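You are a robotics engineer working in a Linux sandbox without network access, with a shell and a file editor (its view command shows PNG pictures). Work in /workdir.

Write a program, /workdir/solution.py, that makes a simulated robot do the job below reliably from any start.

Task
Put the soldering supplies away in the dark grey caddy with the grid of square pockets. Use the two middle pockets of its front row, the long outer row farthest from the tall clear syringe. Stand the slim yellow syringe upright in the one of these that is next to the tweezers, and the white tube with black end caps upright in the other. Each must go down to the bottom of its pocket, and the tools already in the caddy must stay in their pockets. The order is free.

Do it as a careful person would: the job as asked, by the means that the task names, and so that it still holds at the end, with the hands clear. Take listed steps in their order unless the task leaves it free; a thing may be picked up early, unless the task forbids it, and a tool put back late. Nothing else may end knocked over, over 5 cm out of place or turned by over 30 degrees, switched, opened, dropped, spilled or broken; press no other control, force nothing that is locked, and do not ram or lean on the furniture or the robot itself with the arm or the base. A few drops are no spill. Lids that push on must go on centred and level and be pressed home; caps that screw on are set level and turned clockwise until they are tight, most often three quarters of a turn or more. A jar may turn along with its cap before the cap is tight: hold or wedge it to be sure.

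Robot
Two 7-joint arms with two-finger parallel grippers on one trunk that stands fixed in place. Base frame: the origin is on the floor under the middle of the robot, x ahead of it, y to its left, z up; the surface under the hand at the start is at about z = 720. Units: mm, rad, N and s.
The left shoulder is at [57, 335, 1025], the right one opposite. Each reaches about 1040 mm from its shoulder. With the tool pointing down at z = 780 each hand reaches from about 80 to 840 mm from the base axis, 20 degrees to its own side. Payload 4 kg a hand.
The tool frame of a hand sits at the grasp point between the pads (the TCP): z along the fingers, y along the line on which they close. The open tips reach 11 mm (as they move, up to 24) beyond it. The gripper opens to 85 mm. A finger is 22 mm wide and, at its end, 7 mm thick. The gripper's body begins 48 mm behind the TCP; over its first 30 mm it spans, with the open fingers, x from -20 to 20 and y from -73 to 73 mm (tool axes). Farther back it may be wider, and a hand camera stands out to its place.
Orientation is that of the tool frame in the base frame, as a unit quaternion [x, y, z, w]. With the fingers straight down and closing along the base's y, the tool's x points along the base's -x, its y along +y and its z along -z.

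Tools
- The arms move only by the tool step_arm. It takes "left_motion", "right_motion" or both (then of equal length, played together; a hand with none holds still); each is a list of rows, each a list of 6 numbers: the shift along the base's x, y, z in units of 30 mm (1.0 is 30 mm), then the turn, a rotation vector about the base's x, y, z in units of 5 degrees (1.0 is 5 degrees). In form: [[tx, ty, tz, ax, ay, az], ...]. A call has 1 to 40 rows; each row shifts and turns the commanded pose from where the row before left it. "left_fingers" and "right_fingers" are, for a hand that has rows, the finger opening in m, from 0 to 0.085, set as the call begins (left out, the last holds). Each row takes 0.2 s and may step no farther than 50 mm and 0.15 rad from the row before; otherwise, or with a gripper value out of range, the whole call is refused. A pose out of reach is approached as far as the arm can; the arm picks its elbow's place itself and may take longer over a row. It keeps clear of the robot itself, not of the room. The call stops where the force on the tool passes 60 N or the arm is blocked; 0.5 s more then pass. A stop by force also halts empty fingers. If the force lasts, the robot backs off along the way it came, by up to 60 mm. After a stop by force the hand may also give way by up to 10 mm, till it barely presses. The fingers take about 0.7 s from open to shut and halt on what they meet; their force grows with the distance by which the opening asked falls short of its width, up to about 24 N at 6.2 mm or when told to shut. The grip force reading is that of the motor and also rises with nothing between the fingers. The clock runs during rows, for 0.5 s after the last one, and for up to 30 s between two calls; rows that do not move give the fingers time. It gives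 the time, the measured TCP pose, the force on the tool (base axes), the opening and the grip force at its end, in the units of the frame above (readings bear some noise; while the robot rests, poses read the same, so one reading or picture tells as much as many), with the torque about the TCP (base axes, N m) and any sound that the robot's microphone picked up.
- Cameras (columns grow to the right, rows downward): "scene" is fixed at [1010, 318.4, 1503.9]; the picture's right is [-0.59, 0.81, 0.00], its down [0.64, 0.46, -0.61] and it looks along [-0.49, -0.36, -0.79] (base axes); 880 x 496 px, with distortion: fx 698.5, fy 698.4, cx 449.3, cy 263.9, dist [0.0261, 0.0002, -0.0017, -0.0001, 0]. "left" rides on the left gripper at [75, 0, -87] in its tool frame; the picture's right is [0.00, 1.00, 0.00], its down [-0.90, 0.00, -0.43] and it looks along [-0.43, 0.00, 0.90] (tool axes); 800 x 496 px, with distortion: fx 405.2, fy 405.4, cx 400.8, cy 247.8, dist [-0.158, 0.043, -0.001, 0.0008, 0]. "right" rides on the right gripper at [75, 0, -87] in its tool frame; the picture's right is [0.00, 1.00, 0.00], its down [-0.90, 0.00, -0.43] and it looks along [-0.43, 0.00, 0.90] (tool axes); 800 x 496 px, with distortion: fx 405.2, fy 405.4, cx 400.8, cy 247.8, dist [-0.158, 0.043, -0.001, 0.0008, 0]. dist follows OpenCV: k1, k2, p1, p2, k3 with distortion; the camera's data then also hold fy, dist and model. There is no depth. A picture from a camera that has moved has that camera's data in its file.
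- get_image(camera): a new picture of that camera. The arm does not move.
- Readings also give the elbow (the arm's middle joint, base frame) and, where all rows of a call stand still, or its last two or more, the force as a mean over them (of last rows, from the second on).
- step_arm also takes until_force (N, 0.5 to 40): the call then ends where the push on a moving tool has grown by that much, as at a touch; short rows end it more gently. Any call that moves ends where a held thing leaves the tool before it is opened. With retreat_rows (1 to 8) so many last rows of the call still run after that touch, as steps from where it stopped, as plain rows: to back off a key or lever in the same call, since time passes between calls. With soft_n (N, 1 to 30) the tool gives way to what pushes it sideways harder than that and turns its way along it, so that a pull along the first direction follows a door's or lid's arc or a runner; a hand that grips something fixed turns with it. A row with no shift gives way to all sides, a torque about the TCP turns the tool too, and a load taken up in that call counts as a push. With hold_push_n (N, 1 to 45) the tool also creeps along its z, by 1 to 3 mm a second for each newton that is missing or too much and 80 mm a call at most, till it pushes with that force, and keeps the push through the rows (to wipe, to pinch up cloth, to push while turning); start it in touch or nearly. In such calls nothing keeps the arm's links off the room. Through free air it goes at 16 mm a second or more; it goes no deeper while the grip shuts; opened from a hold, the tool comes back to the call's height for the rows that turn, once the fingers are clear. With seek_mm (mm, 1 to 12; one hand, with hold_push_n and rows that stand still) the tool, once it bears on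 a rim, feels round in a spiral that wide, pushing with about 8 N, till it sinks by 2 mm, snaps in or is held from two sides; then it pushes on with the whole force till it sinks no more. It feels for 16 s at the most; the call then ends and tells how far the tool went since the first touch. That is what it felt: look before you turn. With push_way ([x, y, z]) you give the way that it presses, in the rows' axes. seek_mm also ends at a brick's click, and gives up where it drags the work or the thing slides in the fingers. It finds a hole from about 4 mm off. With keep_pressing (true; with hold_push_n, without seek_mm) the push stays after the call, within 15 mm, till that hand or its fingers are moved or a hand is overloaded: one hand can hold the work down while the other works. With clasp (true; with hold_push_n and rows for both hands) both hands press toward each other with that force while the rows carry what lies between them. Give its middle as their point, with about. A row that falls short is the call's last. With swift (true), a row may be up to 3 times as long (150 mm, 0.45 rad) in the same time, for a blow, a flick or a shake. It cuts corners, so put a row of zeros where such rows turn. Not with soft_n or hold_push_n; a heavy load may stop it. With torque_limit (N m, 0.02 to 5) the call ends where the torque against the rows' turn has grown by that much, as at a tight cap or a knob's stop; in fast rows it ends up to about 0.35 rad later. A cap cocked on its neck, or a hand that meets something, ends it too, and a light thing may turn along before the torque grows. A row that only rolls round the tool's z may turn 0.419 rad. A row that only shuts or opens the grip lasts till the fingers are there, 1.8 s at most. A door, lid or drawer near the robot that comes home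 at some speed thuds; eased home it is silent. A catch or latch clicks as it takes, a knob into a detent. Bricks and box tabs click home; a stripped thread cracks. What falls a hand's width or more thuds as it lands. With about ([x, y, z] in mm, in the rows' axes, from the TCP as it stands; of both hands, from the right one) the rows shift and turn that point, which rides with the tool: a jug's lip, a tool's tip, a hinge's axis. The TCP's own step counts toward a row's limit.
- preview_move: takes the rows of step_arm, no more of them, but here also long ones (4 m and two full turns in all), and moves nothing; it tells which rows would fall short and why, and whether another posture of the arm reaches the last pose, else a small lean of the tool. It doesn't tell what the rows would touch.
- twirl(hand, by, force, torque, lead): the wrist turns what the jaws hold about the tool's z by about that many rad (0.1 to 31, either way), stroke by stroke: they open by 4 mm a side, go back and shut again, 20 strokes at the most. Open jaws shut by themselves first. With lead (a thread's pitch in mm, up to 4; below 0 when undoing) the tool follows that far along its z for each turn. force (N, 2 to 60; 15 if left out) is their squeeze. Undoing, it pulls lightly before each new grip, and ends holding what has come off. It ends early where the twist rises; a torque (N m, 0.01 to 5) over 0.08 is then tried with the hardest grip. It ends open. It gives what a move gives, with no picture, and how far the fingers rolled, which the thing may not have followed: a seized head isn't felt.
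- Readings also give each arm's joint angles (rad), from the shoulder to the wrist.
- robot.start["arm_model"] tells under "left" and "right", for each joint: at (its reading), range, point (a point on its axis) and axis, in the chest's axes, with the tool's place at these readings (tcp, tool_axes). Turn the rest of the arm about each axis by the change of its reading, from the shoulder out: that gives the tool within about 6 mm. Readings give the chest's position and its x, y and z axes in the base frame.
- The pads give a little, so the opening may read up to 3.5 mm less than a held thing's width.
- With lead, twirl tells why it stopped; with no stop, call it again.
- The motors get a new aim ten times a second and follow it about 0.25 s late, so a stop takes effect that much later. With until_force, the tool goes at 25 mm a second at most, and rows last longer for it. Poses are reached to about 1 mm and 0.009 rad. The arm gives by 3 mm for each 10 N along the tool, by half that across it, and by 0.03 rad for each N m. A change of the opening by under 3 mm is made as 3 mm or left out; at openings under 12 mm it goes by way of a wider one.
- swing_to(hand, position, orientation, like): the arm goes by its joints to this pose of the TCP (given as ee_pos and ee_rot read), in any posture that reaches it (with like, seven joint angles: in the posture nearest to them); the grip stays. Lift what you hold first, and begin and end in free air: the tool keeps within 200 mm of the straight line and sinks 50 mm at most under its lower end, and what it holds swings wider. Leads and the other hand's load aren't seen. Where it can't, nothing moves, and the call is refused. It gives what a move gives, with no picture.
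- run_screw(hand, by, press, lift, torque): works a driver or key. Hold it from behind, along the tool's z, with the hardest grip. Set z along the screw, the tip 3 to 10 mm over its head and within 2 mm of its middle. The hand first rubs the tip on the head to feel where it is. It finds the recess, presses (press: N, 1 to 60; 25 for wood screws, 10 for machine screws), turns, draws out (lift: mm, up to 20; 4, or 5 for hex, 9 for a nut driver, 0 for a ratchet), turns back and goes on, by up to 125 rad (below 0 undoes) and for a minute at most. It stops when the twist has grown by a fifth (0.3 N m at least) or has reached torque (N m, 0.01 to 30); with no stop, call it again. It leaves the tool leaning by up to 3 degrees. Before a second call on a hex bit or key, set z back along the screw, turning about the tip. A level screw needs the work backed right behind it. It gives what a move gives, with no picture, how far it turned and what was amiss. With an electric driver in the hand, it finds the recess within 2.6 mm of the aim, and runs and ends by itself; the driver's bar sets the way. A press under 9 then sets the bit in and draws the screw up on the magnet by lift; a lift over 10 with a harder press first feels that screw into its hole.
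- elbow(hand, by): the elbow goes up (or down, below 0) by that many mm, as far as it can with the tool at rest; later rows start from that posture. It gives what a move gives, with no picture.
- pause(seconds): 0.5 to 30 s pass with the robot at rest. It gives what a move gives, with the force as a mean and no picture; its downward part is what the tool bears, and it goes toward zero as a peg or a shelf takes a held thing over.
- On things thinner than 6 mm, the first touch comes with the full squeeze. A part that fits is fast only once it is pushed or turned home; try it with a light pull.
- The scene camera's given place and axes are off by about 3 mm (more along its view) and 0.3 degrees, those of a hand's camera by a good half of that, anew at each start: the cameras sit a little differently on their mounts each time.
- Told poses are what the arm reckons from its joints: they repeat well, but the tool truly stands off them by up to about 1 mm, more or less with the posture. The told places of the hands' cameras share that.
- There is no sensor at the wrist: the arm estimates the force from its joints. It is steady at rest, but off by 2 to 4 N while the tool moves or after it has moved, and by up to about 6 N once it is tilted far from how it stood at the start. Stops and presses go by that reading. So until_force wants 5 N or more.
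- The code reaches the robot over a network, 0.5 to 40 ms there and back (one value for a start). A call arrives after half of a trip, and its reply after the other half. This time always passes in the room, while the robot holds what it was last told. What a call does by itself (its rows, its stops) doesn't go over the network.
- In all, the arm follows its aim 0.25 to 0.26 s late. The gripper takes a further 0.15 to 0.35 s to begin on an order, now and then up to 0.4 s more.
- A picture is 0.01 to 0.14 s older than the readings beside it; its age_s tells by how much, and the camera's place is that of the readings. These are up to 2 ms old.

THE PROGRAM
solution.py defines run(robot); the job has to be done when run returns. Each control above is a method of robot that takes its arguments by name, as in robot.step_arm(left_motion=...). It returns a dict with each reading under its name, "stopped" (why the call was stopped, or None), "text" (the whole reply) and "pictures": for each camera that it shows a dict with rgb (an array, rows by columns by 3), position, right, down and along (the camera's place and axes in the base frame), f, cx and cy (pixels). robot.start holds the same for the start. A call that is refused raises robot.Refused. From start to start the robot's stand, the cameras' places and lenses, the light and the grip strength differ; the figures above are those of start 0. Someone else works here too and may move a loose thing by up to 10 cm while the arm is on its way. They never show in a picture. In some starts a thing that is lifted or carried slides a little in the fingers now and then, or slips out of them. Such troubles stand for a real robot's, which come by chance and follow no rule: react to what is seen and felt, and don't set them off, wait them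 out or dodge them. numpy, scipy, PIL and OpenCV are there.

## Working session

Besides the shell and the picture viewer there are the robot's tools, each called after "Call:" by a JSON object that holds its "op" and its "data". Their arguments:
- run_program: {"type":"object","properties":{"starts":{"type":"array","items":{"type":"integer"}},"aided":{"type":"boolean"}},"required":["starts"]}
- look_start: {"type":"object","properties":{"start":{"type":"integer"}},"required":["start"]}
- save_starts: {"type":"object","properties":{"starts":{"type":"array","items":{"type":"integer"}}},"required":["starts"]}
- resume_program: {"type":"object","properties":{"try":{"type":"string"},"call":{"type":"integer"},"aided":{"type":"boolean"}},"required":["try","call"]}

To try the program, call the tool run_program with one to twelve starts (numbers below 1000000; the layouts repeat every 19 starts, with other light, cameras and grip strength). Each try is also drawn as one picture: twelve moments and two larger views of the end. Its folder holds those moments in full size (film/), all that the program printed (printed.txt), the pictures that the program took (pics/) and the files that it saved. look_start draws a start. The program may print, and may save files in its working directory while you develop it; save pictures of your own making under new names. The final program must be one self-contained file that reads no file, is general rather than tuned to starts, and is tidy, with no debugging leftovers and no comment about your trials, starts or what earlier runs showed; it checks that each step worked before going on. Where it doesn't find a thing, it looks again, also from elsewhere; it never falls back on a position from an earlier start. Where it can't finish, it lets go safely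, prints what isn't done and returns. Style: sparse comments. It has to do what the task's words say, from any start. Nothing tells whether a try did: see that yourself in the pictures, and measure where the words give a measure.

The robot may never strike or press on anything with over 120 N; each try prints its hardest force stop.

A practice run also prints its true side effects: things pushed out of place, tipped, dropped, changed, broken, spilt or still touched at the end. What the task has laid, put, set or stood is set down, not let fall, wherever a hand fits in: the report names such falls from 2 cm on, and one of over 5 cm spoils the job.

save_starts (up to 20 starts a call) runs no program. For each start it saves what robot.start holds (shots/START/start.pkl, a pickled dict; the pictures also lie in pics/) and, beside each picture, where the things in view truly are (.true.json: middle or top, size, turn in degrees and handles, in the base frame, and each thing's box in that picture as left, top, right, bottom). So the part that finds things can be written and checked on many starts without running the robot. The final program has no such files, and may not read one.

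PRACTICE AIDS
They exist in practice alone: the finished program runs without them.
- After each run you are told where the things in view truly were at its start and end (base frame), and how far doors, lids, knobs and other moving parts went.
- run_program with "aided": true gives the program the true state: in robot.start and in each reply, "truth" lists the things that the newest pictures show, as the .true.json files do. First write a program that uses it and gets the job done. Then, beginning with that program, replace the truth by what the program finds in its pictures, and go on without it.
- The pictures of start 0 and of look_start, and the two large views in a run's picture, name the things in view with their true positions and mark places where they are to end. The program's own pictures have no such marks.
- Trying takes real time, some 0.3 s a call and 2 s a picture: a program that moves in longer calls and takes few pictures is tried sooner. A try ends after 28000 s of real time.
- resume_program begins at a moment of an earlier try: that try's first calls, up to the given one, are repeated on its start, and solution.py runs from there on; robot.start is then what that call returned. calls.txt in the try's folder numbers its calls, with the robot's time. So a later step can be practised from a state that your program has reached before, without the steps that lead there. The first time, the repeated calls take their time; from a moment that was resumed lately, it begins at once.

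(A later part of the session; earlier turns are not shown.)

View /workdir/my/o006.png

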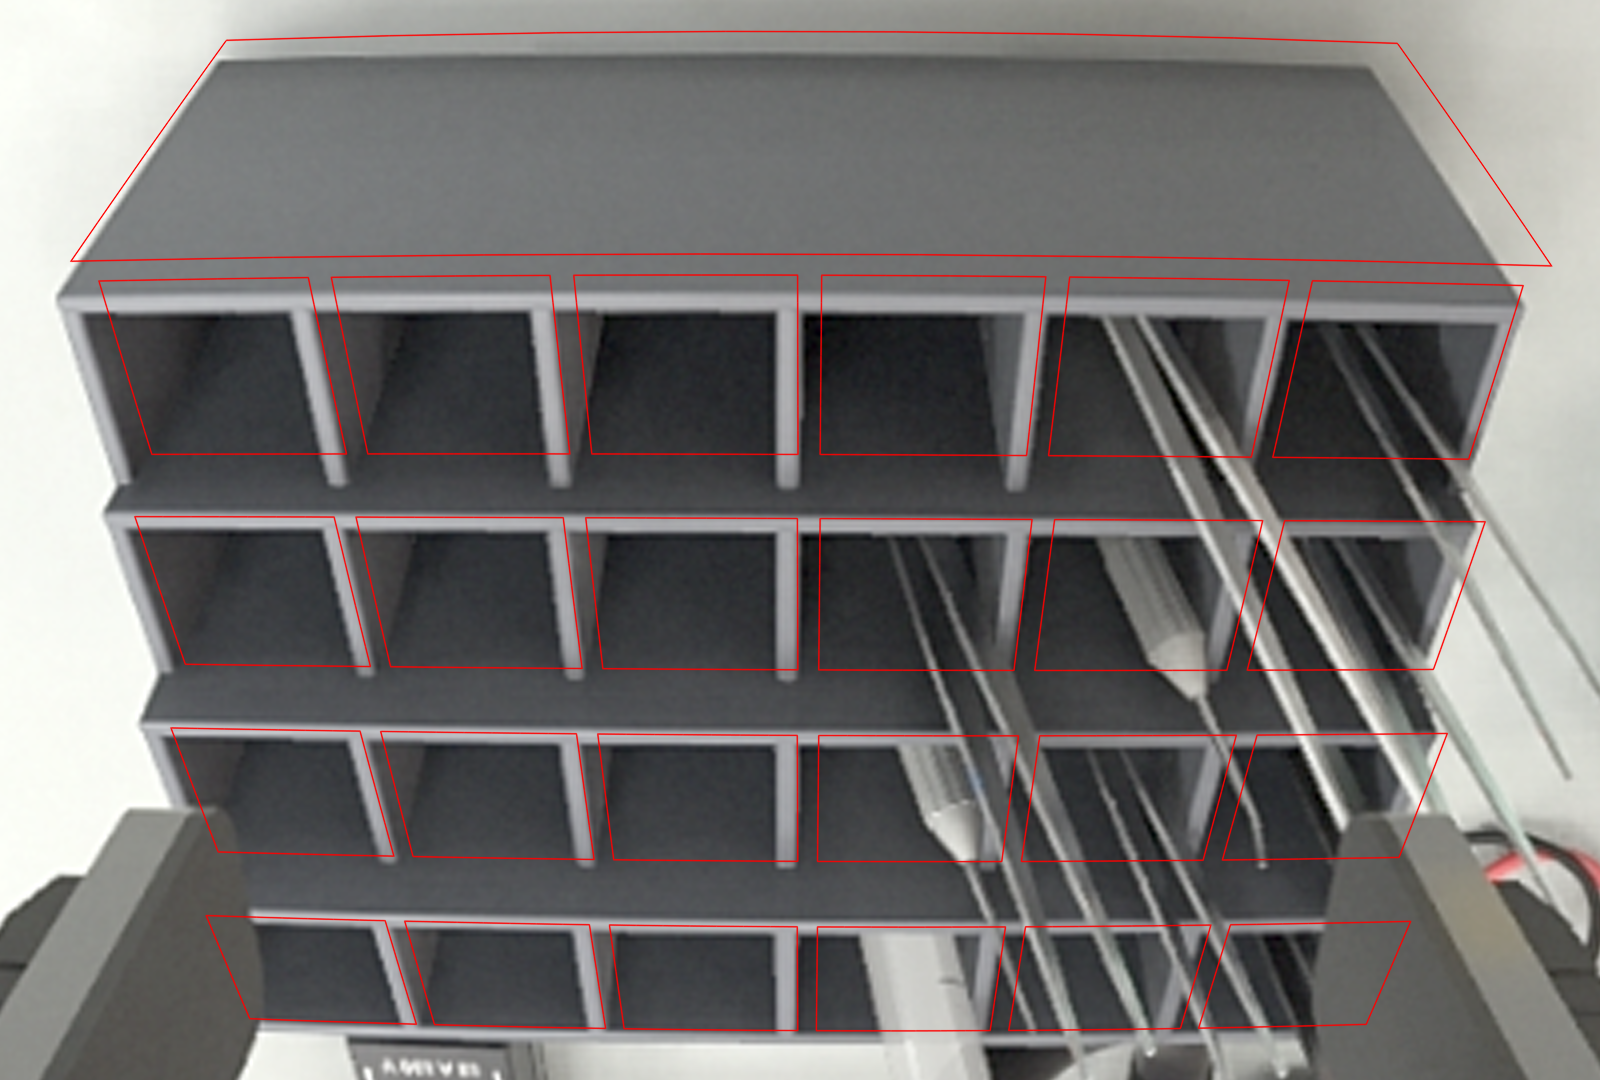

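View /workdir/my/z.png

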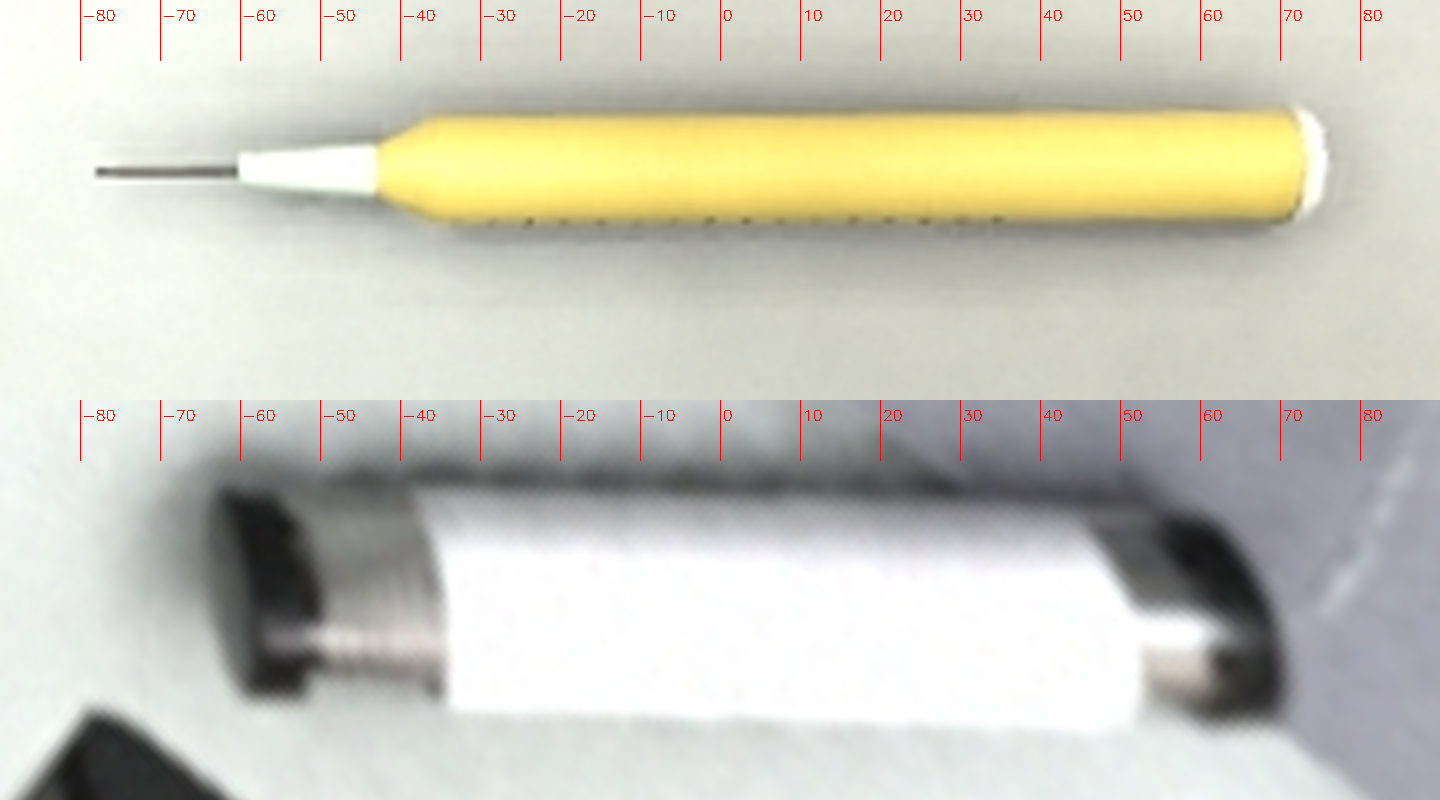

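```bash
cd /workdir; cat > solution.py <<'EOF'
import numpy as np, pickle, os
from scipy.spatial.transform import Rotation as Rot
UP=np.array([0,0,1.])
r=np.radians
def tool_axes(heading,pitch):
    heading,pitch=r(heading),r(pitch)
    h=np.array([np.cos(heading),np.sin(heading),0])
    z=np.sin(pitch)*h-np.cos(pitch)*UP
    x=-np.cos(pitch)*h-np.sin(pitch)*UP
    return np.column_stack([x,np.cross(z,x),z])
class Arm:
    def __init__(s,robot,side):
        s.robot=robot;s.side=side;s.r=robot.start
        s.p=np.array(s.r[side+'_ee_pos']);s.h=0;s.t=0
        s.R=Rot.from_quat(s.r[side+'_ee_rot']).as_matrix()
    def go(s,p,h=None,t=None,f=None,step=30,**kw):
        h=s.h if h is None else h; t=s.t if t is None else t
        p=np.array(p,float)
        n=int(max(np.linalg.norm(p-s.p)/step,np.hypot(h-s.h,t-s.t)/7.5))+1
        rows=[];pp,RR=s.p,s.R
        for k in np.arange(1,n+1)/n:
            p1=s.p+(p-s.p)*k;R1=tool_axes(s.h+(h-s.h)*k,s.t+(t-s.t)*k)
            rows.append(list(np.r_[(p1-pp)/30,np.degrees(Rot.from_matrix(R1@RR.T).as_rotvec())/5]));pp,RR=p1,R1
        rows+=[[0]*6]
        if f is not None: kw[s.side+'_fingers']=f/1000
        s.r=s.robot.step_arm(**{s.side+'_motion':rows},**kw)
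        s.p,s.h,s.t,s.R=p,h,t,RR
        g=lambda k:s.r[s.side+'_'+k]
        print('GO',p.round(1),h,t,'->',g('ee_pos'),np.degrees(Rot.from_matrix(Rot.from_quat(g('ee_rot')).as_matrix()@RR.T).as_rotvec()).round(2),g('contact_force'),g('gripper_width'),g('grip_force'),g('joint angles'),s.r['stopped'],[(k,v) for k,v in s.r.items() if k not in s.robot.start and 'allow' not in k])
        if s.r['stopped']: s.p=np.array(g('ee_pos'))
    def grip(s,f):
        s.r=s.robot.step_arm(**{s.side+'_motion':[[0]*6]*2,s.side+'_fingers':f/1000})
        print('GRIP',s.r[s.side+'_gripper_width'],s.r[s.side+'_grip_force'],s.r[s.side+'_contact_force'],s.r[s.side+'_ee_pos'],s.r['stopped'])
def run(robot):
    T={t['name']:t for t in robot.start['truth']}
    A=Arm(robot,'right'); log=[]
    def look(c='right',tag=''):
        x=robot.get_image(camera=c)
        for t in x['truth']:
            T[t['name']]=t
        log.append((tag,c,x['pictures'][c],{k:v for k,v in A.r.items() if k!='pictures'},x['truth']))
        pickle.dump(log,open('log.pkl','wb'))
        print('LOOK',tag,c,[(t['name'],t['centre'],t.get('yaw'),t.get('tilt')) for t in x['truth'] if t['name'] in('flux syringe','solder wire tube','solder wire','tweezer caddy')])
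    p2=np.array(T['tweezer caddy second pocket']['top']);p1=np.array(T['tweezer caddy first pocket']['top'])
    A.go(p2+[-60,0,190],0,15); look(tag='caddy')
    A.go(p2+[-50,-50,180],35,20); look(tag='caddy')
    c=np.array(T['solder wire tube']['centre']);u=np.array([-.788,.616,0])
    g=c+45*u
    A.go(g+[-30,0,180],-218,-30,f=50);look(tag='tube')
    A.go(g+[0,0,60]);look(tag='tube');look('scene')
    A.go(g+[0,0,14]);look(tag='tube')
    A.grip(0);look(tag='tube held');look('scene')
    A.go(g+[0,0,100]);look(tag='tube held');look('scene')
    A.go([670,-80,900],0,60);look(tag='tube held');look('scene')
    A.go(p2+[-70,0,106+90],0,60);look(tag='tube held');look('scene')
    A.go(p2+[-14,0,106+90],0,60);look(tag='tube held');look('scene')
    A.go(p2+[-14,0,106+50],0,60,until_force=8);look(tag='tube held')
    A.go(p2+[-14,0,106-5],0,60,until_force=6,step=3);look(tag='tube held');look('scene')
    A.grip(34);look(tag='tube in')
    A.go(A.p-70*A.R[:,2]);look(tag='tube in');look('scene')
    c=np.array(T['flux syringe']['centre']);u=np.array([0,-1,0])
    g=c+27*u
    A.go(g+[0,0,160],-90,-30,f=40);look(tag='syr')
    A.go(g+[0,0,60]);look(tag='syr');look('scene')
    A.go(g+[0,0,20],until_force=8);look(tag='syr')
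    A.grip(0);look(tag='syr held');look('scene')
    A.go(g+[0,0,100]);look(tag='syr held')
    A.go(p1+[-100,0,103+90],0,60);look(tag='syr held');look('scene')
    A.go(p1+[-20,2,103+90],0,60);look(tag='syr held');look('scene')
    A.go(p1+[-20,2,103+50],0,60,until_force=8);look(tag='syr held')
    A.go(p1+[-20,2,103-5],0,60,until_force=6,step=3);look(tag='syr held');look('scene')
    A.grip(22);look(tag='syr in')
    A.go(A.p-70*A.R[:,2]);look(tag='syr in');look('scene')
EOF
```

```text
(no output)
```

Call:
{"op": "run_program", "data": {"starts": [3], "aided": true}}

```text
start 3: the program crashed; ended at 42 s after 57 calls; force stops 1, the hardest at 60 N; side effects: none; picture: runs/004_start3/film.png
truly, at the start (base frame, mm): flux syringe middle [660.0, 174.0, 727.0], turned 0.0 degrees; tweezer caddy first pocket top [774.0, 115.0, 724.0], turned -90.0 degrees; solder wire tube middle [771.0, -148.0, 733.0], turned 52.0 degrees; tweezer caddy second pocket top [774.0, 84.0, 724.0], turned -90.0 degrees; ceramic tweezers middle [781.0, 155.0, 790.0], turned -135.0 degrees; solder wire middle [750.0, -337.0, 725.0]; glass dispenser dish middle [885.0, -285.0, 841.0], slid to -0.0 (shut 0.0, open 6.0); glass dispenser pump cap middle [885.0, -285.0, 817.0], turned -110.0 degrees; glass alcohol dispenser middle [885.0, -285.0, 771.0], turned -110.0 degrees; ring light lead middle [690.0, -594.0, 902.0]; straight tweezers middle [779.0, 184.0, 782.0], turned -135.0 degrees; microscope boom middle [961.0, -372.0, 920.0], turned to 0.0 degrees (shut -4.0, open 18.0); microscope head arm middle [773.0, -586.0, 951.0], turned to -0.0 degrees (shut -35.0, open 35.0); silicone work mat middle [751.0, -526.0, 722.0], turned -90.0 degrees; video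 microscope middle [621.0, -634.0, 1011.0], slid to -0.0 (shut -20.0, open 20.0); straight tweezers middle [811.0, 186.0, 795.0], turned -136.0 degrees
truly, at the end (base frame, mm): flux syringe middle [660.0, 174.0, 727.0], turned 0.0 degrees; tweezer caddy first pocket top [781.0, 87.0, 724.0], turned -86.0 degrees; solder wire tube middle [771.0, -148.0, 733.0], turned 52.0 degrees; ceramic tweezers middle [785.0, 127.0, 790.0], turned -131.0 degrees; straight tweezers middle [818.0, 98.0, 795.0], turned -142.0 degrees; straight tweezers middle [782.0, 156.0, 782.0], turned -120.0 degrees; steel pick middle [813.0, 125.0, 782.0], turned -129.0 degrees; tweezer caddy middle [828.0, 75.0, 770.0], turned -86.0 degrees; steel probe middle [846.0, 97.0, 788.0], turned -119.0 degrees; straight tweezers middle [814.0, 160.0, 795.0], turned -139.0 degrees; straight tweezers middle [844.0, 128.0, 794.0], turned -130.0 degrees; coated tweezers middle [843.0, 160.0, 798.0], turned -128.0 degrees; large syringe middle [883.0, 104.0, 837.0], turned -130.0 degrees; coated tweezers middle [875.0, 161.0, 806.0], turned -142.0 degrees; sealed wipe pack middle [854.0, 354.0, 741.0], turned -90.0 degrees; wipe tray middle [854.0, 354.0, 741.0], turned -90.0 degrees
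truly, parts that move: glass dispenser dish slides from 0 (shut) to 6 (open) mm: -0 at the start, -0 to -0 on the way, -0 at the end; microscope boom turns from -4 (shut) to 18 (open) degrees: 0 at the start, 0 to 0 on the way, 0 at the end; microscope head arm turns from -35 (shut) to 35 (open) degrees: -0 at the start, -0 to -0 on the way, -0 at the end; video microscope slides from -20 (shut) to 20 (open) mm: -0 at the start, -0 to -0 on the way, -0 at the end
r wire tube', [771.0, -148.0, 733.0], 52.0, 92), ('tweezer caddy', [828.0, 75.0, 770.0], -86.0, 0)]
LOOK  scene [('flux syringe', [660.0, 174.0, 727.0], 0.0, 90), ('solder wire tube', [771.0, -148.0, 733.0], 52.0, 92), ('tweezer caddy', [828.0, 75.0, 770.0], -86.0, 0)]
GO [754. 117. 917.] 0 60 -> [677.2, 37.3, 767.5] [ 19.84  68.14 -21.8 ] [0.2, 0.0, -0.6] 0.0 21.8 [0.456, 1.504, -0.253, 0.021, 0.068, 1.676, 2.192] None [('right hand out of reach, approached as far as the arm can', 'row 1 (row 1: joint 4 at its end (1 is at the shoulder); short by 25.0 mm and 0.0 rad)'), ('stops so far', '1, the hardest at 60 N')]
LOOK syr held right [('flux syringe', [660.0, 174.0, 727.0], 0.0, 90), ('solder wire tube', [771.0, -148.0, 733.0], 52.0, 92), ('tweezer caddy', [828.0, 75.0, 770.0], -86.0, 0)]
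LOOK  scene [('flux syringe', [660.0, 174.0, 727.0], 0.0, 90), ('solder wire tube', [771.0, -148.0, 733.0], 52.0, 92), ('tweezer caddy', [828.0, 75.0, 770.0], -86.0, 0)]
GO [754. 117. 877.] 0 60 -> [677.3, 36.8, 746.2] [ 19.89  68.02 -21.9 ] [-0.1, 0.7, 0.7] 0.0 21.8 [0.449, 1.503, -0.229, 0.091, 0.045, 1.607, 2.196] stopped in row 2 (right hand): the force on the tool changed by as much as was asked; the commanded pose now lies on the row's line, as far along as the tool got [('stops so far', '1, the hardest at 60 N'), ('stopped in row 2 (right hand)', "the force on the tool changed by as much as was asked; the commanded pose now lies on the row's line, as far along as the tool got")]
LOOK syr held right [('flux syringe', [660.0, 174.0, 727.0], 0.0, 90), ('solder wire tube', [771.0, -148.0, 733.0], 52.0, 92), ('tweezer caddy', [828.0, 75.0, 770.0], -86.0, 0)]
Traceback (most recent call last):
  File "solution.py", line 71, in run
    A.go(p1+[-20,2,103-5],0,60,until_force=6,step=3);look(tag='syr held');look('scene')
    ~~~~^^^^^^^^^^^^^^^^^^^^^^^^^^^^^^^^^^^^^^^^^^^^
  File "solution.py", line 26, in go
    s.r=s.robot.step_arm(**{s.side+'_motion':rows},**kw)
        ~~~~~~~~~~~~~~~~^^^^^^^^^^^^^^^^^^^^^^^^^^^^^^^^
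Refused: the rows must be a list of 1 to 40 entries
```

```bash
cd /workdir; grep -v LOOK runs/004_start3/printed.txt | cut -c1-420 | head -14
```

```text
GO [714.  84. 914.] 0 15 -> [713.9, 84.1, 914.0] [-0.01  0.07  0.11] [-0.9, 1.1, -1.1] 85.2 0.0 [0.588, 1.271, -0.621, 0.143, 0.761, 1.548, 2.482] None []
GO [724.  34. 904.] 35 20 -> [724.4, 34.3, 904.4] [-0.15 -0.1   0.18] [-0.5, 1.0, -1.0] 85.2 0.1 [0.234, 1.084, -0.819, 0.805, 0.778, 1.119, 2.943] None []
GO [ 705.5 -120.3  913. ] -218 -30 -> [718.1, -6.3, 905.8] [  46.36  -30.64 -163.29] [0.0, 0.5, 0.1] 49.9 0.1 [0.489, 1.299, -0.565, 0.065, 0.67, 1.717, 2.115] None [('right hand out of reach, approached as far as the arm can', 'row 10 (row 10: joint 4 at its end (1 is at the shoulder); short by 4.0 mm and 0.122 rad)')]
GO [ 735.5 -120.3  793. ] -218 -30 -> [748.1, -5.4, 791.2] [  47.67  -29.99 -163.16] [0.1, 2.2, 5.5] 56.1 2.8 [0.478, 1.464, -0.419, 0.037, 0.525, 1.552, 2.133] None []
GO [ 735.5 -120.3  747. ] -218 -30 -> [767.3, 1.9, 780.0] [  52.24  -26.53 -163.99] [-1.9, -0.2, 2.7] 62.9 0.6 [0.464, 1.48, -0.354, 0.04, 0.438, 1.468, 2.131] stopped in row 3 (right hand): the force on the tool passed its limit at 60 N (the readings are from after the stop); the commanded pose is now the measured one [('stops so far', '1, the hardest at 60 N'), ('stopped in row 3 (right hand)', 'the force on the to
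GRIP 34.7 10.2 [-3.7, 1.9, 7.3] [766.6, 3.9, 784.5] None
GO [ 735.5 -120.3  833. ] -218 -30 -> [761.0, -19.0, 787.4] [  51.86  -26.58 -164.05] [-1.1, 0.6, -0.6] 35.3 8.5 [0.394, 1.332, -0.347, 0.375, 0.435, 1.306, 2.072] stopped in row 1 (right hand): the held thing left the tool; the commanded pose is now the measured one [('stops so far', '1, the hardest at 60 N'), ('stopped in row 1 (right hand)', 'the held thing left the tool; the commanded pose is now the measured one
GO [670. -80. 900.] 0 60 -> [752.6, -23.9, 796.8] [11.8  57.28 -8.69] [0.8, 0.4, -1.1] 35.3 8.4 [0.38, 1.452, -0.414, 0.044, 0.347, 1.564, 2.515] None [('right hand out of reach, approached as far as the arm can', 'row 3 (row 3: joint 4 at its end (1 is at the shoulder); short by 2.0 mm and 0.052 rad)'), ('stops so far', '1, the hardest at 60 N')]
GO [704.  84. 920.] 0 60 -> [752.1, -20.3, 796.5] [11.96 57.15 -8.73] [-0.4, 0.5, -1.3] 35.3 8.3 [0.386, 1.452, -0.414, 0.044, 0.347, 1.56, 2.508] None [('right hand out of reach, approached as far as the arm can', 'row 1 (row 1: joint 4 at its end (1 is at the shoulder); short by 24.0 mm and 0.0 rad)'), ('stops so far', '1, the hardest at 60 N')]
GO [760.  84. 920.] 0 60 -> [753.6, -21.1, 796.8] [12.06 56.92 -8.67] [-0.2, 0.7, -1.3] 35.3 8.7 [0.389, 1.461, -0.414, 0.021, 0.347, 1.569, 2.515] None [('right hand out of reach, approached as far as the arm can', 'row 1 (row 1: joint 4 at its end (1 is at the shoulder); short by 27.0 mm and 0.0 rad)'), ('stops so far', '1, the hardest at 60 N')]
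GO [760.  84. 880.] 0 60 -> [754.6, -20.9, 788.4] [12.26 56.92 -8.55] [-0.6, 0.2, 1.1] 35.3 8.1 [0.377, 1.45, -0.419, 0.08, 0.349, 1.524, 2.506] stopped in row 1 (right hand): the force on the tool changed by as much as was asked; the commanded pose now lies on the row's line, as far along as the tool got [('stops so far', '1, the hardest at 60 N'), ('stopped in row 1 (right hand)', "the force on the tool changed by 
GO [760.  84. 825.] 0 60 -> [751.7, -10.0, 791.7] [12.26 56.57 -8.54] [0.6, 0.8, -1.4] 35.3 8.4 [0.4, 1.461, -0.382, 0.038, 0.318, 1.545, 2.499] None [('right hand out of reach, approached as far as the arm can', 'row 5 (row 5: joint 4 at its end (1 is at the shoulder); short by 4.0 mm and 0.0 rad)'), ('stops so far', '1, the hardest at 60 N')]
GRIP 34.1 0.1 [-1.3, -0.1, -0.2] [751.8, -10.4, 790.9] None
GO [699.4  84.  860. ] 0 60 -> [692.1, -10.2, 826.9] [12.32 56.57 -8.65] [-0.1, 1.2, -0.9] 34.1 0.1 [0.321, 1.127, -0.396, 0.735, 0.319, 1.218, 2.337] None [('stops so far', '1, the hardest at 60 N')]
```

```bash
cd /workdir; cat > solution.py <<'EOF'
import numpy as np, pickle, os
from scipy.spatial.transform import Rotation as Rot
UP=np.array([0,0,1.])
r=np.radians
def tool_axes(heading,pitch):
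    heading,pitch=r(heading),r(pitch)
    h=np.array([np.cos(heading),np.sin(heading),0])
    z=np.sin(pitch)*h-np.cos(pitch)*UP
    x=-np.cos(pitch)*h-np.sin(pitch)*UP
    return np.column_stack([x,np.cross(z,x),z])
class Arm:
    def __init__(s,robot,side):
        s.robot=robot;s.side=side;s.r=robot.start
        s.p=np.array(s.r[side+'_ee_pos']);s.h=0;s.t=0
        s.R=Rot.from_quat(s.r[side+'_ee_rot']).as_matrix()
        s.sh=np.array([57,335 if side=='left' else -335,1025.])
    def go(s,p,h=None,t=None,f=None,step=30,**kw):
        h=s.h if h is None else h; t=s.t if t is None else t
        p=np.array(p,float)
        n=int(max(np.linalg.norm(p-s.p)/step,np.hypot(h-s.h,t-s.t)/6.5))+1
        rows=[];pp,RR=s.p,s.R
        for k in np.arange(1,n+1)/n:
            p1=s.p+(p-s.p)*k;R1=tool_axes(s.h+(h-s.h)*k,s.t+(t-s.t)*k)
            w=p1-310*R1[:,2]-s.sh; m=np.sqrt(722**2-w[2]**2); d=np.hypot(*w[:2])
            if d>m: p1=p1-np.r_[w[:2]*(1-m/d),0]
            rows.append(list(np.r_[(p1-pp)/30,np.degrees(Rot.from_matrix(R1@RR.T).as_rotvec())/5]));pp,RR=p1,R1
        rows+=[[0]*6]
        if f is not None: kw[s.side+'_fingers']=f/1000
        s.r=s.robot.step_arm(**{s.side+'_motion':rows},**kw)
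        s.p,s.h,s.t,s.R=pp,h,t,RR
        g=lambda k:s.r[s.side+'_'+k]
        print('GO',pp.round(1),h,t,'->',g('ee_pos'),np.degrees(Rot.from_matrix(Rot.from_quat(g('ee_rot')).as_matrix()@RR.T).as_rotvec()).round(2),g('contact_force'),g('gripper_width'),g('grip_force'),g('joint angles'),s.r['stopped'],[(k,v) for k,v in s.r.items() if k not in s.robot.start and 'allow' not in k and 'stopped' not in k])
        if s.r['stopped'] and 'as was asked' in s.r['stopped']: s.p=np.array(g('ee_pos'))
        else: assert np.linalg.norm(s.p-g('ee_pos'))<5 and not s.r['stopped']
    def grip(s,f):
        s.r=s.robot.step_arm(**{s.side+'_motion':[[0]*6]*2,s.side+'_fingers':f/1000})
        print('GRIP',s.r[s.side+'_gripper_width'],s.r[s.side+'_grip_force'],s.r[s.side+'_contact_force'],s.r[s.side+'_ee_pos'],s.r['stopped'])
def run(robot):
    T={t['name']:t for t in robot.start['truth']}
    A=Arm(robot,'right'); L=Arm(robot,'left'); log=[]
    def look(c='right',tag=''):
        x=robot.get_image(camera=c)
        for t in x['truth']:
            T[t['name']]=t
        log.append((tag,c,x['pictures'][c],{k:v for k,v in A.r.items() if k!='pictures'},x['truth']))
        pickle.dump(log,open('log.pkl','wb'))
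        print('LOOK',len(log)-1,tag,c,[(t['name'],t['centre'],t.get('yaw'),t.get('tilt')) for t in x['truth'] if t['name'] in('flux syringe','solder wire tube','solder wire','tweezer caddy')])
    p2=np.array(T['tweezer caddy second pocket']['top']);p1=np.array(T['tweezer caddy first pocket']['top'])
    L.go([480,400,1000])
    A.go(p2+[-70,-30,180],10,15); look(tag='caddy')
    A.go(p2+[-50,-80,180],35,20); look(tag='caddy')
    A.go(p2+[-50,0,150],0,35); look(tag='caddy')
    c=np.array(T['solder wire tube']['centre']);u=np.array([-.788,.616,0])
    g=c+40*u
    A.go(g+[-30,0,180],-218,-45,f=50);look(tag='tube')
    A.go(g+[0,0,60]);look(tag='tube');look('scene')
    A.go(g+[0,0,0],until_force=6,step=3);look(tag='tube')
    A.go(A.p+[0,0,3])
    A.grip(0);look(tag='tube held');look('scene')
    A.go(g+[0,0,100]);look(tag='tube held');look('scene')
    A.go([670,-80,900],0,45);look(tag='tube held');look('scene')
    A.go(p2+[-70,0,102+90]);look(tag='tube held');look('scene')
    A.go(p2+[-14,0,102+85]);look(tag='tube held');look('scene')
    A.go(p2+[-14,0,102+50],until_force=8);look(tag='tube held')
    A.go(p2+[-14,0,102-5],until_force=6,step=3);look(tag='tube held');look('scene')
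    A.grip(34);look(tag='tube in')
    A.go(A.p-70*A.R[:,2]);look(tag='tube in');look('scene')
    c=np.array(T['flux syringe']['centre']);u=np.array([0,-1,0])
    g=c+27*u
    A.go(g+[0,0,160],-90,-45,f=40);look(tag='syr')
    A.go(g+[0,0,60]);look(tag='syr');look('scene')
    A.go(g+[0,0,5],until_force=6,step=3);look(tag='syr')
    A.go(A.p+[0,0,3])
    A.grip(0);look(tag='syr held');look('scene')
    A.go(g+[0,0,100]);look(tag='syr held')
    A.go(p1+[-100,0,103+90],0,45);look(tag='syr held');look('scene')
    A.go(p1+[-19,2,103+85]);look(tag='syr held');look('scene')
    A.go(p1+[-19,2,103+50],until_force=8);look(tag='syr held')
    A.go(p1+[-19,2,103-5],until_force=6,step=3);look(tag='syr held');look('scene')
    A.grip(22);look(tag='syr in')
    A.go(A.p-70*A.R[:,2]);look(tag='syr in');look('scene')
EOF
```

```text
(no output)
```

Call:
{"op": "run_program", "data": {"starts": [3], "aided": true}}

```text
start 3: the program ran to its end; ended at 76 s after 69 calls; force stops 0; side effects: none; picture: runs/005_start3/film.png
truly, at the start (base frame, mm): flux syringe middle [660.0, 174.0, 727.0], turned 0.0 degrees; tweezer caddy first pocket top [774.0, 115.0, 724.0], turned -90.0 degrees; solder wire tube middle [771.0, -148.0, 733.0], turned 52.0 degrees; tweezer caddy second pocket top [774.0, 84.0, 724.0], turned -90.0 degrees; ceramic tweezers middle [781.0, 155.0, 790.0], turned -135.0 degrees; solder wire middle [750.0, -337.0, 725.0]; glass dispenser dish middle [885.0, -285.0, 841.0], slid to -0.0 (shut 0.0, open 6.0); glass dispenser pump cap middle [885.0, -285.0, 817.0], turned -110.0 degrees; glass alcohol dispenser middle [885.0, -285.0, 771.0], turned -110.0 degrees; ring light lead middle [690.0, -594.0, 902.0]; straight tweezers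 middle [779.0, 184.0, 782.0], turned -135.0 degrees; microscope boom middle [961.0, -372.0, 920.0], turned to 0.0 degrees (shut -4.0, open 18.0); microscope head arm middle [773.0, -586.0, 951.0], turned to -0.0 degrees (shut -35.0, open 35.0); silicone work mat middle [751.0, -526.0, 722.0], turned -90.0 degrees; video microscope middle [621.0, -634.0, 1011.0], slid to -0.0 (shut -20.0, open 20.0); straight tweezers middle [811.0, 186.0, 795.0], turned -136.0 degrees
truly, at the end (base frame, mm): flux syringe middle [779.0, 118.0, 800.0], turned 89.0 degrees; tweezer caddy first pocket top [774.0, 115.0, 724.0], turned -90.0 degrees; solder wire tube middle [810.0, 87.0, 836.0], turned -78.0 degrees; tweezer caddy second pocket top [774.0, 84.0, 724.0], turned -90.0 degrees; ceramic tweezers middle [781.0, 155.0, 790.0], turned -136.0 degrees; straight tweezers middle [811.0, 124.0, 795.0], turned -136.0 degrees; straight tweezers middle [779.0, 184.0, 782.0], turned -135.0 degrees; steel pick middle [808.0, 151.0, 782.0], turned -135.0 degrees; straight tweezers middle [811.0, 186.0, 795.0], turned -136.0 degrees; straight tweezers middle [839.0, 152.0, 794.0], turned -136.0 degrees; steel probe middle [840.0, 121.0, 789.0], turned -135.0 degrees; coated tweezers middle [840.0, 184.0, 798.0], turned -136.0 degrees; large syringe middle [876.0, 125.0, 837.0], turned -136.0 degrees; tweezer caddy middle [820.0, 100.0, 770.0], turned -90.0 degrees; coated tweezers middle [873.0, 183.0, 806.0], turned -135.0 degrees; solder wire middle [773.0, -71.0, 758.0]
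truly, parts that move: glass dispenser dish slides from 0 (shut) to 6 (open) mm: -0 at the start, -0 to -0 on the way, -0 at the end; microscope boom turns from -4 (shut) to 18 (open) degrees: 0 at the start, 0 to 0 on the way, 0 at the end; microscope head arm turns from -35 (shut) to 35 (open) degrees: -0 at the start, -0 to -0 on the way, -0 at the end; video microscope slides from -20 (shut) to 20 (open) mm: -0 at the start, -0 to -0 on the way, -0 at the end; microscope boom link turns from -18 (shut) to 4 (open) degrees: -0 at the start, -0 to -0 on the way, -0 at the end; elbow lock knob turns from 0 (shut) to 180 (open) degrees: 0 at the start, 0 to 0 on the way, 0 at the end
0 45 -> [754.4, 117.8, 911.5] [-0.19  0.08  0.17] [-2.6, 2.5, -2.3] 13.6 31.7 [0.567, 1.084, -0.52, 0.895, 1.295, 0.944, 1.77] None []
LOOK 32 syr held right [('flux syringe', [775.0, 118.0, 884.0], 89.0, 3), ('solder wire tube', [810.0, 87.0, 836.0], -78.0, 46), ('tweezer caddy', [820.0, 100.0, 770.0], -90.0, 0), ('solder wire', [773.0, -71.0, 758.0], None, None)]
LOOK 33  scene [('flux syringe', [775.0, 118.0, 885.0], 89.0, 3), ('solder wire tube', [810.0, 87.0, 836.0], -78.0, 46), ('tweezer caddy', [820.0, 100.0, 770.0], -90.0, 0), ('solder wire', [773.0, -71.0, 758.0], None, None)]
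GO [755. 117. 877.] 0 45 -> [754.6, 116.8, 876.0] [-0.19  0.08  0.17] [-1.7, 3.0, -1.6] 13.6 30.7 [0.565, 1.124, -0.51, 0.927, 1.347, 0.906, 1.696] None []
LOOK 34 syr held right [('flux syringe', [775.0, 117.0, 849.0], 89.0, 3), ('solder wire tube', [810.0, 87.0, 836.0], -78.0, 46), ('tweezer caddy', [820.0, 100.0, 770.0], -90.0, 0), ('solder wire', [773.0, -71.0, 758.0], None, None)]
GO [755. 117. 822.] 0 45 -> [755.3, 117.8, 826.7] [-0.19 -0.18  0.17] [-2.8, 1.5, 3.7] 13.6 30.8 [0.583, 1.185, -0.454, 0.948, 1.396, 0.843, 1.597] None []
LOOK 35 syr held right [('flux syringe', [775.0, 118.0, 800.0], 89.0, 3), ('solder wire tube', [810.0, 87.0, 836.0], -78.0, 46), ('tweezer caddy', [820.0, 100.0, 770.0], -90.0, 0), ('solder wire', [773.0, -71.0, 758.0], None, None)]
LOOK 36  scene [('flux syringe', [775.0, 118.0, 800.0], 89.0, 3), ('solder wire tube', [810.0, 87.0, 836.0], -78.0, 46), ('tweezer caddy', [820.0, 100.0, 770.0], -90.0, 0), ('solder wire', [773.0, -71.0, 758.0], None, None)]
GRIP 22.0 0.0 [-2.4, 2.0, -1.7] [755.2, 117.8, 826.7] None
LOOK 37 syr in right [('flux syringe', [779.0, 118.0, 800.0], 89.0, 1), ('solder wire tube', [810.0, 87.0, 836.0], -78.0, 46), ('tweezer caddy', [820.0, 100.0, 770.0], -90.0, 0), ('solder wire', [773.0, -71.0, 758.0], None, None)]
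GO [705.5 117.  871.5] 0 45 -> [704.4, 117.6, 871.1] [-0.19  0.08  0.17] [-1.4, 2.2, -1.4] 22.0 0.0 [0.607, 1.04, -0.454, 1.127, 1.384, 0.883, 1.513] None []
LOOK 38 syr in right [('flux syringe', [779.0, 118.0, 800.0], 89.0, 1), ('solder wire tube', [810.0, 87.0, 836.0], -78.0, 46), ('tweezer caddy', [820.0, 100.0, 770.0], -90.0, 0), ('solder wire', [773.0, -71.0, 758.0], None, None)]
LOOK 39  scene [('flux syringe', [779.0, 118.0, 800.0], 89.0, 1), ('solder wire tube', [810.0, 87.0, 836.0], -78.0, 46), ('tweezer caddy', [820.0, 100.0, 770.0], -90.0, 0), ('solder wire', [773.0, -71.0, 758.0], None, None)]
```

```bash
cd /workdir; cut -c1-260 runs/005_start3/printed.txt | grep -v " scene "| sed "s/('tweezer caddy', \[820.0, 100.0, 770.0\], -90.0, 0)//; s/('flux syringe', \[660.0, 174.0, 727.0\], 0.0, 90)//"
```

```text
GO [ 480.  400. 1000.] 0 0 -> [480.0, 400.5, 999.8] [-0.11  0.    0.  ] [1.0, -1.1, -1.5] 85.2 0.1 [-0.637, 0.401, -0.668, 1.606, 0.258, 1.225, 3.063] None []
GO [704.  54. 904.] 10 15 -> [703.8, 54.3, 904.0] [-0.1   0.23  0.29] [-1.2, 1.6, -2.2] 85.2 0.1 [0.41, 1.122, -0.702, 0.609, 0.773, 1.325, 2.51] None []
LOOK 0 caddy right [, ('solder wire tube', [771.0, -148.0, 733.0], 52.0, 92), ]
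GO [724.   4. 904.] 35 20 -> [723.7, 4.3, 903.7] [-0.02 -0.2   0.34] [-1.6, 1.2, -1.9] 85.2 0.1 [0.155, 1.056, -0.843, 0.899, 0.784, 1.079, 2.948] None []
LOOK 1 caddy right [, ('solder wire tube', [771.0, -148.0, 733.0], 52.0, 92), ]
GO [724.  84. 874.] 0 35 -> [723.5, 83.7, 873.7] [0.   0.09 0.  ] [-2.0, 1.4, -1.3] 85.2 0.0 [0.531, 1.035, -0.436, 0.988, 1.025, 0.895, 1.897] None []
LOOK 2 caddy right [, ('solder wire tube', [771.0, -148.0, 733.0], 52.0, 92), ]
GO [ 709.5 -123.4  913. ] -218 -45 -> [709.5, -124.2, 914.1] [-0.09 -0.08  0.34] [-0.7, 2.0, -0.9] 50.5 0.1 [0.867, 0.892, 0.492, 1.285, 0.508, 0.817, -1.567] None []
LOOK 3 tube right [, ('solder wire tube', [771.0, -148.0, 733.0], 52.0, 92), ('solder wire', [750.0, -337.0, 725.0], None, None), ]
GO [ 739.5 -123.4  793. ] -218 -45 -> [739.0, -124.0, 793.4] [-0.09 -0.08  0.34] [-0.2, 2.1, -0.6] 50.5 0.1 [0.831, 1.131, 0.508, 1.213, 0.489, 0.681, -1.667] None []
LOOK 4 tube right [, ('solder wire tube', [771.0, -148.0, 733.0], 52.0, 92), ('solder wire', [750.0, -337.0, 725.0], None, None), ]
GO [ 739.5 -123.4  733. ] -218 -45 -> [739.9, -124.0, 743.3] [-0.12 -0.18  0.35] [-0.6, 1.1, 1.6] 49.9 0.1 [0.836, 1.225, 0.525, 1.196, 0.478, 0.625, -1.721] stopped in row 20 (right hand): the force on the tool changed by as much as was asked; the commanded p
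LOOK 6 tube right [, ('solder wire tube', [771.0, -148.0, 733.0], 52.0, 92), ('solder wire', [750.0, -337.0, 725.0], None, None), ]
GO [ 739.9 -124.   746.3] -218 -45 -> [739.5, -123.9, 745.7] [-0.09 -0.08  0.34] [-0.7, 2.5, 0.0] 50.5 0.0 [0.836, 1.22, 0.525, 1.199, 0.478, 0.627, -1.717] None []
GRIP 21.7 30.8 [-1.3, 2.4, -0.3] [739.6, -123.8, 745.8] None
LOOK 7 tube held right [, ('solder wire tube', [771.0, -148.0, 733.0], 52.0, 92), ('solder wire', [750.0, -337.0, 725.0], None, None), ]
GO [ 739.5 -123.4  833. ] -218 -45 -> [738.8, -123.7, 832.5] [-0.09 -0.08  0.34] [-2.1, 1.1, -0.6] 21.7 30.6 [0.831, 1.066, 0.508, 1.213, 0.473, 0.726, -1.607] None []
LOOK 9 tube held right [, ('solder wire tube', [770.0, -148.0, 820.0], 52.0, 92), ('solder wire', [748.0, -328.0, 756.0], None, None), ]
GO [670. -80. 900.] 0 45 -> [668.5, -79.2, 899.4] [-0.36 -0.03 -0.03] [-1.1, 1.4, -2.0] 21.7 31.0 [0.26, 0.726, -0.483, 1.754, 1.682, 0.672, 1.201] None []
LOOK 11 tube held right [, ('solder wire tube', [681.0, -79.0, 859.0], -74.0, 2), ('solder wire', [748.0, -180.0, 735.0], None, None), ]
GO [704.  84. 916.] 0 45 -> [702.4, 84.7, 915.0] [-0.3  -0.03  0.12] [-1.6, 2.2, -3.4] 21.7 30.5 [0.517, 0.949, -0.545, 1.216, 1.405, 0.92, 1.541] None []
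LOOK 13 tube held right [, ('solder wire tube', [715.0, 85.0, 875.0], -74.0, 2), , ('solder wire', [772.0, -57.0, 740.0], None, None)]
GO [760.  84. 911.] 0 45 -> [759.2, 84.8, 910.5] [-0.3  -0.03  0.12] [-1.2, 2.7, -2.0] 21.7 31.1 [0.494, 1.047, -0.552, 1.007, 1.356, 0.909, 1.717] None []
LOOK 15 tube held right [, ('solder wire tube', [772.0, 85.0, 870.0], -74.0, 2), , ('solder wire', [765.0, -60.0, 743.0], None, None)]
GO [760.  84. 876.] 0 45 -> [758.9, 84.4, 895.7] [-0.3  -0.03  0.12] [-1.4, 2.5, -1.0] 21.7 31.2 [0.497, 1.061, -0.532, 1.021, 1.368, 0.888, 1.688] stopped in row 2 (right hand): the force on the tool changed by as much as was asked; the commanded pose now lie
LOOK 17 tube held right [, ('solder wire tube', [771.0, 84.0, 855.0], -74.0, 2), , ('solder wire', [766.0, -67.0, 755.0], None, None)]
GO [760.  84. 821.] 0 45 -> [758.9, 84.4, 895.7] [-0.3  -0.03  0.12] [-1.9, 1.7, -1.1] 21.7 30.7 [0.499, 1.059, -0.529, 1.021, 1.367, 0.887, 1.688] stopped in row 4 (right hand): the force on the tool changed by as much as was asked; the commanded pose now lie
LOOK 18 tube held right [, ('solder wire tube', [771.0, 85.0, 855.0], -74.0, 2), , ('solder wire', [766.0, -67.0, 755.0], None, None)]
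GRIP 34.4 0.0 [-1.5, 1.8, -1.5] [759.0, 84.4, 895.6] None
LOOK 20 tube in right [, ('solder wire tube', [810.0, 86.0, 836.0], -79.0, 46), , ('solder wire', [773.0, -71.0, 757.0], None, None)]
GO [709.4  84.4 945.2] 0 45 -> [709.3, 84.6, 945.6] [-0.3  -0.03  0.12] [-1.6, 1.7, -2.1] 34.4 0.1 [0.517, 0.92, -0.543, 1.162, 1.333, 0.939, 1.635] None []
LOOK 21 tube in right [, ('solder wire tube', [810.0, 87.0, 836.0], -78.0, 46), , ('solder wire', [773.0, -71.0, 758.0], None, None)]
GO [660. 147. 887.] -90 -45 -> [660.1, 147.0, 886.8] [-0.03 -0.02  0.26] [-1.5, 1.6, -4.4] 40.3 0.1 [0.073, 1.279, -1.101, 0.902, 0.398, 0.874, 1.004] None []
LOOK 23 syr right [, ('solder wire tube', [810.0, 87.0, 836.0], -78.0, 46), , ('solder wire', [773.0, -71.0, 758.0], None, None)]
GO [660. 147. 787.] -90 -45 -> [659.2, 147.5, 786.8] [-0.13 -0.12  0.3 ] [-1.7, 0.4, -3.3] 40.3 0.1 [0.072, 1.421, -1.065, 0.934, 0.421, 0.745, 1.084] None []
LOOK 24 syr right [, ('solder wire tube', [810.0, 87.0, 836.0], -78.0, 46), , ('solder wire', [773.0, -71.0, 758.0], None, None)]
GO [660. 147. 732.] -90 -45 -> [660.3, 147.1, 743.9] [-0.1   0.06  0.29] [-1.4, -0.4, -2.1] 40.3 0.3 [0.079, 1.491, -1.054, 0.913, 0.426, 0.712, 1.131] stopped in row 18 (right hand): the force on the tool changed by as much as was asked; the commanded pose no
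LOOK 26 syr right [, ('solder wire tube', [810.0, 87.0, 836.0], -78.0, 46), , ('solder wire', [773.0, -71.0, 758.0], None, None)]
GO [660.3 147.1 746.9] -90 -45 -> [659.8, 147.1, 746.2] [-0.13 -0.12  0.3 ] [-1.9, 1.6, -3.3] 40.3 0.0 [0.077, 1.485, -1.052, 0.918, 0.424, 0.709, 1.126] None []
GRIP 13.6 31.0 [-1.7, 1.8, -3.0] [659.9, 147.2, 746.3] None
LOOK 27 syr held right [('flux syringe', [659.0, 174.0, 727.0], 0.0, 90), ('solder wire tube', [810.0, 87.0, 836.0], -78.0, 46), , ('solder wire', [773.0, -71.0, 758.0], None, None)]
GO [660. 147. 827.] -90 -45 -> [659.2, 147.9, 826.6] [-0.1  -0.01  0.44] [-1.7, 0.2, -2.6] 13.6 31.3 [0.073, 1.354, -1.059, 0.932, 0.387, 0.787, 1.059] None []
LOOK 29 syr held right [('flux syringe', [659.0, 175.0, 807.0], 0.0, 90), ('solder wire tube', [810.0, 87.0, 836.0], -78.0, 46), , ('solder wire', [773.0, -71.0, 758.0], None, None)]
GO [674. 115. 917.] 0 45 -> [673.6, 115.3, 917.2] [-0.15  0.08  0.06] [-1.1, 1.9, -1.5] 13.6 31.0 [0.604, 0.941, -0.508, 1.204, 1.361, 0.948, 1.515] None []
LOOK 30 syr held right [('flux syringe', [694.0, 116.0, 890.0], 89.0, 3), ('solder wire tube', [810.0, 87.0, 836.0], -78.0, 46), , ('solder wire', [773.0, -71.0, 758.0], None, None)]
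GO [755. 117. 912.] 0 45 -> [754.4, 117.8, 911.5] [-0.19  0.08  0.17] [-2.6, 2.5, -2.3] 13.6 31.7 [0.567, 1.084, -0.52, 0.895, 1.295, 0.944, 1.77] None []
LOOK 32 syr held right [('flux syringe', [775.0, 118.0, 884.0], 89.0, 3), ('solder wire tube', [810.0, 87.0, 836.0], -78.0, 46), , ('solder wire', [773.0, -71.0, 758.0], None, None)]
GO [755. 117. 877.] 0 45 -> [754.6, 116.8, 876.0] [-0.19  0.08  0.17] [-1.7, 3.0, -1.6] 13.6 30.7 [0.565, 1.124, -0.51, 0.927, 1.347, 0.906, 1.696] None []
LOOK 34 syr held right [('flux syringe', [775.0, 117.0, 849.0], 89.0, 3), ('solder wire tube', [810.0, 87.0, 836.0], -78.0, 46), , ('solder wire', [773.0, -71.0, 758.0], None, None)]
GO [755. 117. 822.] 0 45 -> [755.3, 117.8, 826.7] [-0.19 -0.18  0.17] [-2.8, 1.5, 3.7] 13.6 30.8 [0.583, 1.185, -0.454, 0.948, 1.396, 0.843, 1.597] None []
LOOK 35 syr held right [('flux syringe', [775.0, 118.0, 800.0], 89.0, 3), ('solder wire tube', [810.0, 87.0, 836.0], -78.0, 46), , ('solder wire', [773.0, -71.0, 758.0], None, None)]
GRIP 22.0 0.0 [-2.4, 2.0, -1.7] [755.2, 117.8, 826.7] None
LOOK 37 syr in right [('flux syringe', [779.0, 118.0, 800.0], 89.0, 1), ('solder wire tube', [810.0, 87.0, 836.0], -78.0, 46), , ('solder wire', [773.0, -71.0, 758.0], None, None)]
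GO [705.5 117.  871.5] 0 45 -> [704.4, 117.6, 871.1] [-0.19  0.08  0.17] [-1.4, 2.2, -1.4] 22.0 0.0 [0.607, 1.04, -0.454, 1.127, 1.384, 0.883, 1.513] None []
LOOK 38 syr in right [('flux syringe', [779.0, 118.0, 800.0], 89.0, 1), ('solder wire tube', [810.0, 87.0, 836.0], -78.0, 46), , ('solder wire', [773.0, -71.0, 758.0], None, None)]
```

```bash
cd /workdir; cat > dev/sheet.py <<'EOF'
import sys,pickle,cv2,numpy as np
log=pickle.load(open(sys.argv[1]+'/log.pkl','rb'))
ims=[]
for i in map(int,sys.argv[2:]):
    im=np.ascontiguousarray(log[i][2]['rgb'][:,:800,::-1]); cv2.putText(im,f'{i} {log[i][0]}',(5,25),0,.8,(0,0,255),2); ims.append(im)
if len(ims)%2: ims.append(ims[0]*0)
cv2.imwrite('my/z.png',np.vstack([np.hstack(ims[i:i+2]) for i in range(0,len(ims),2)]))
EOF
python3 dev/sheet.py runs/005_start3 4 7 13 15 16 22 32 38
```

```text
(no output)
```

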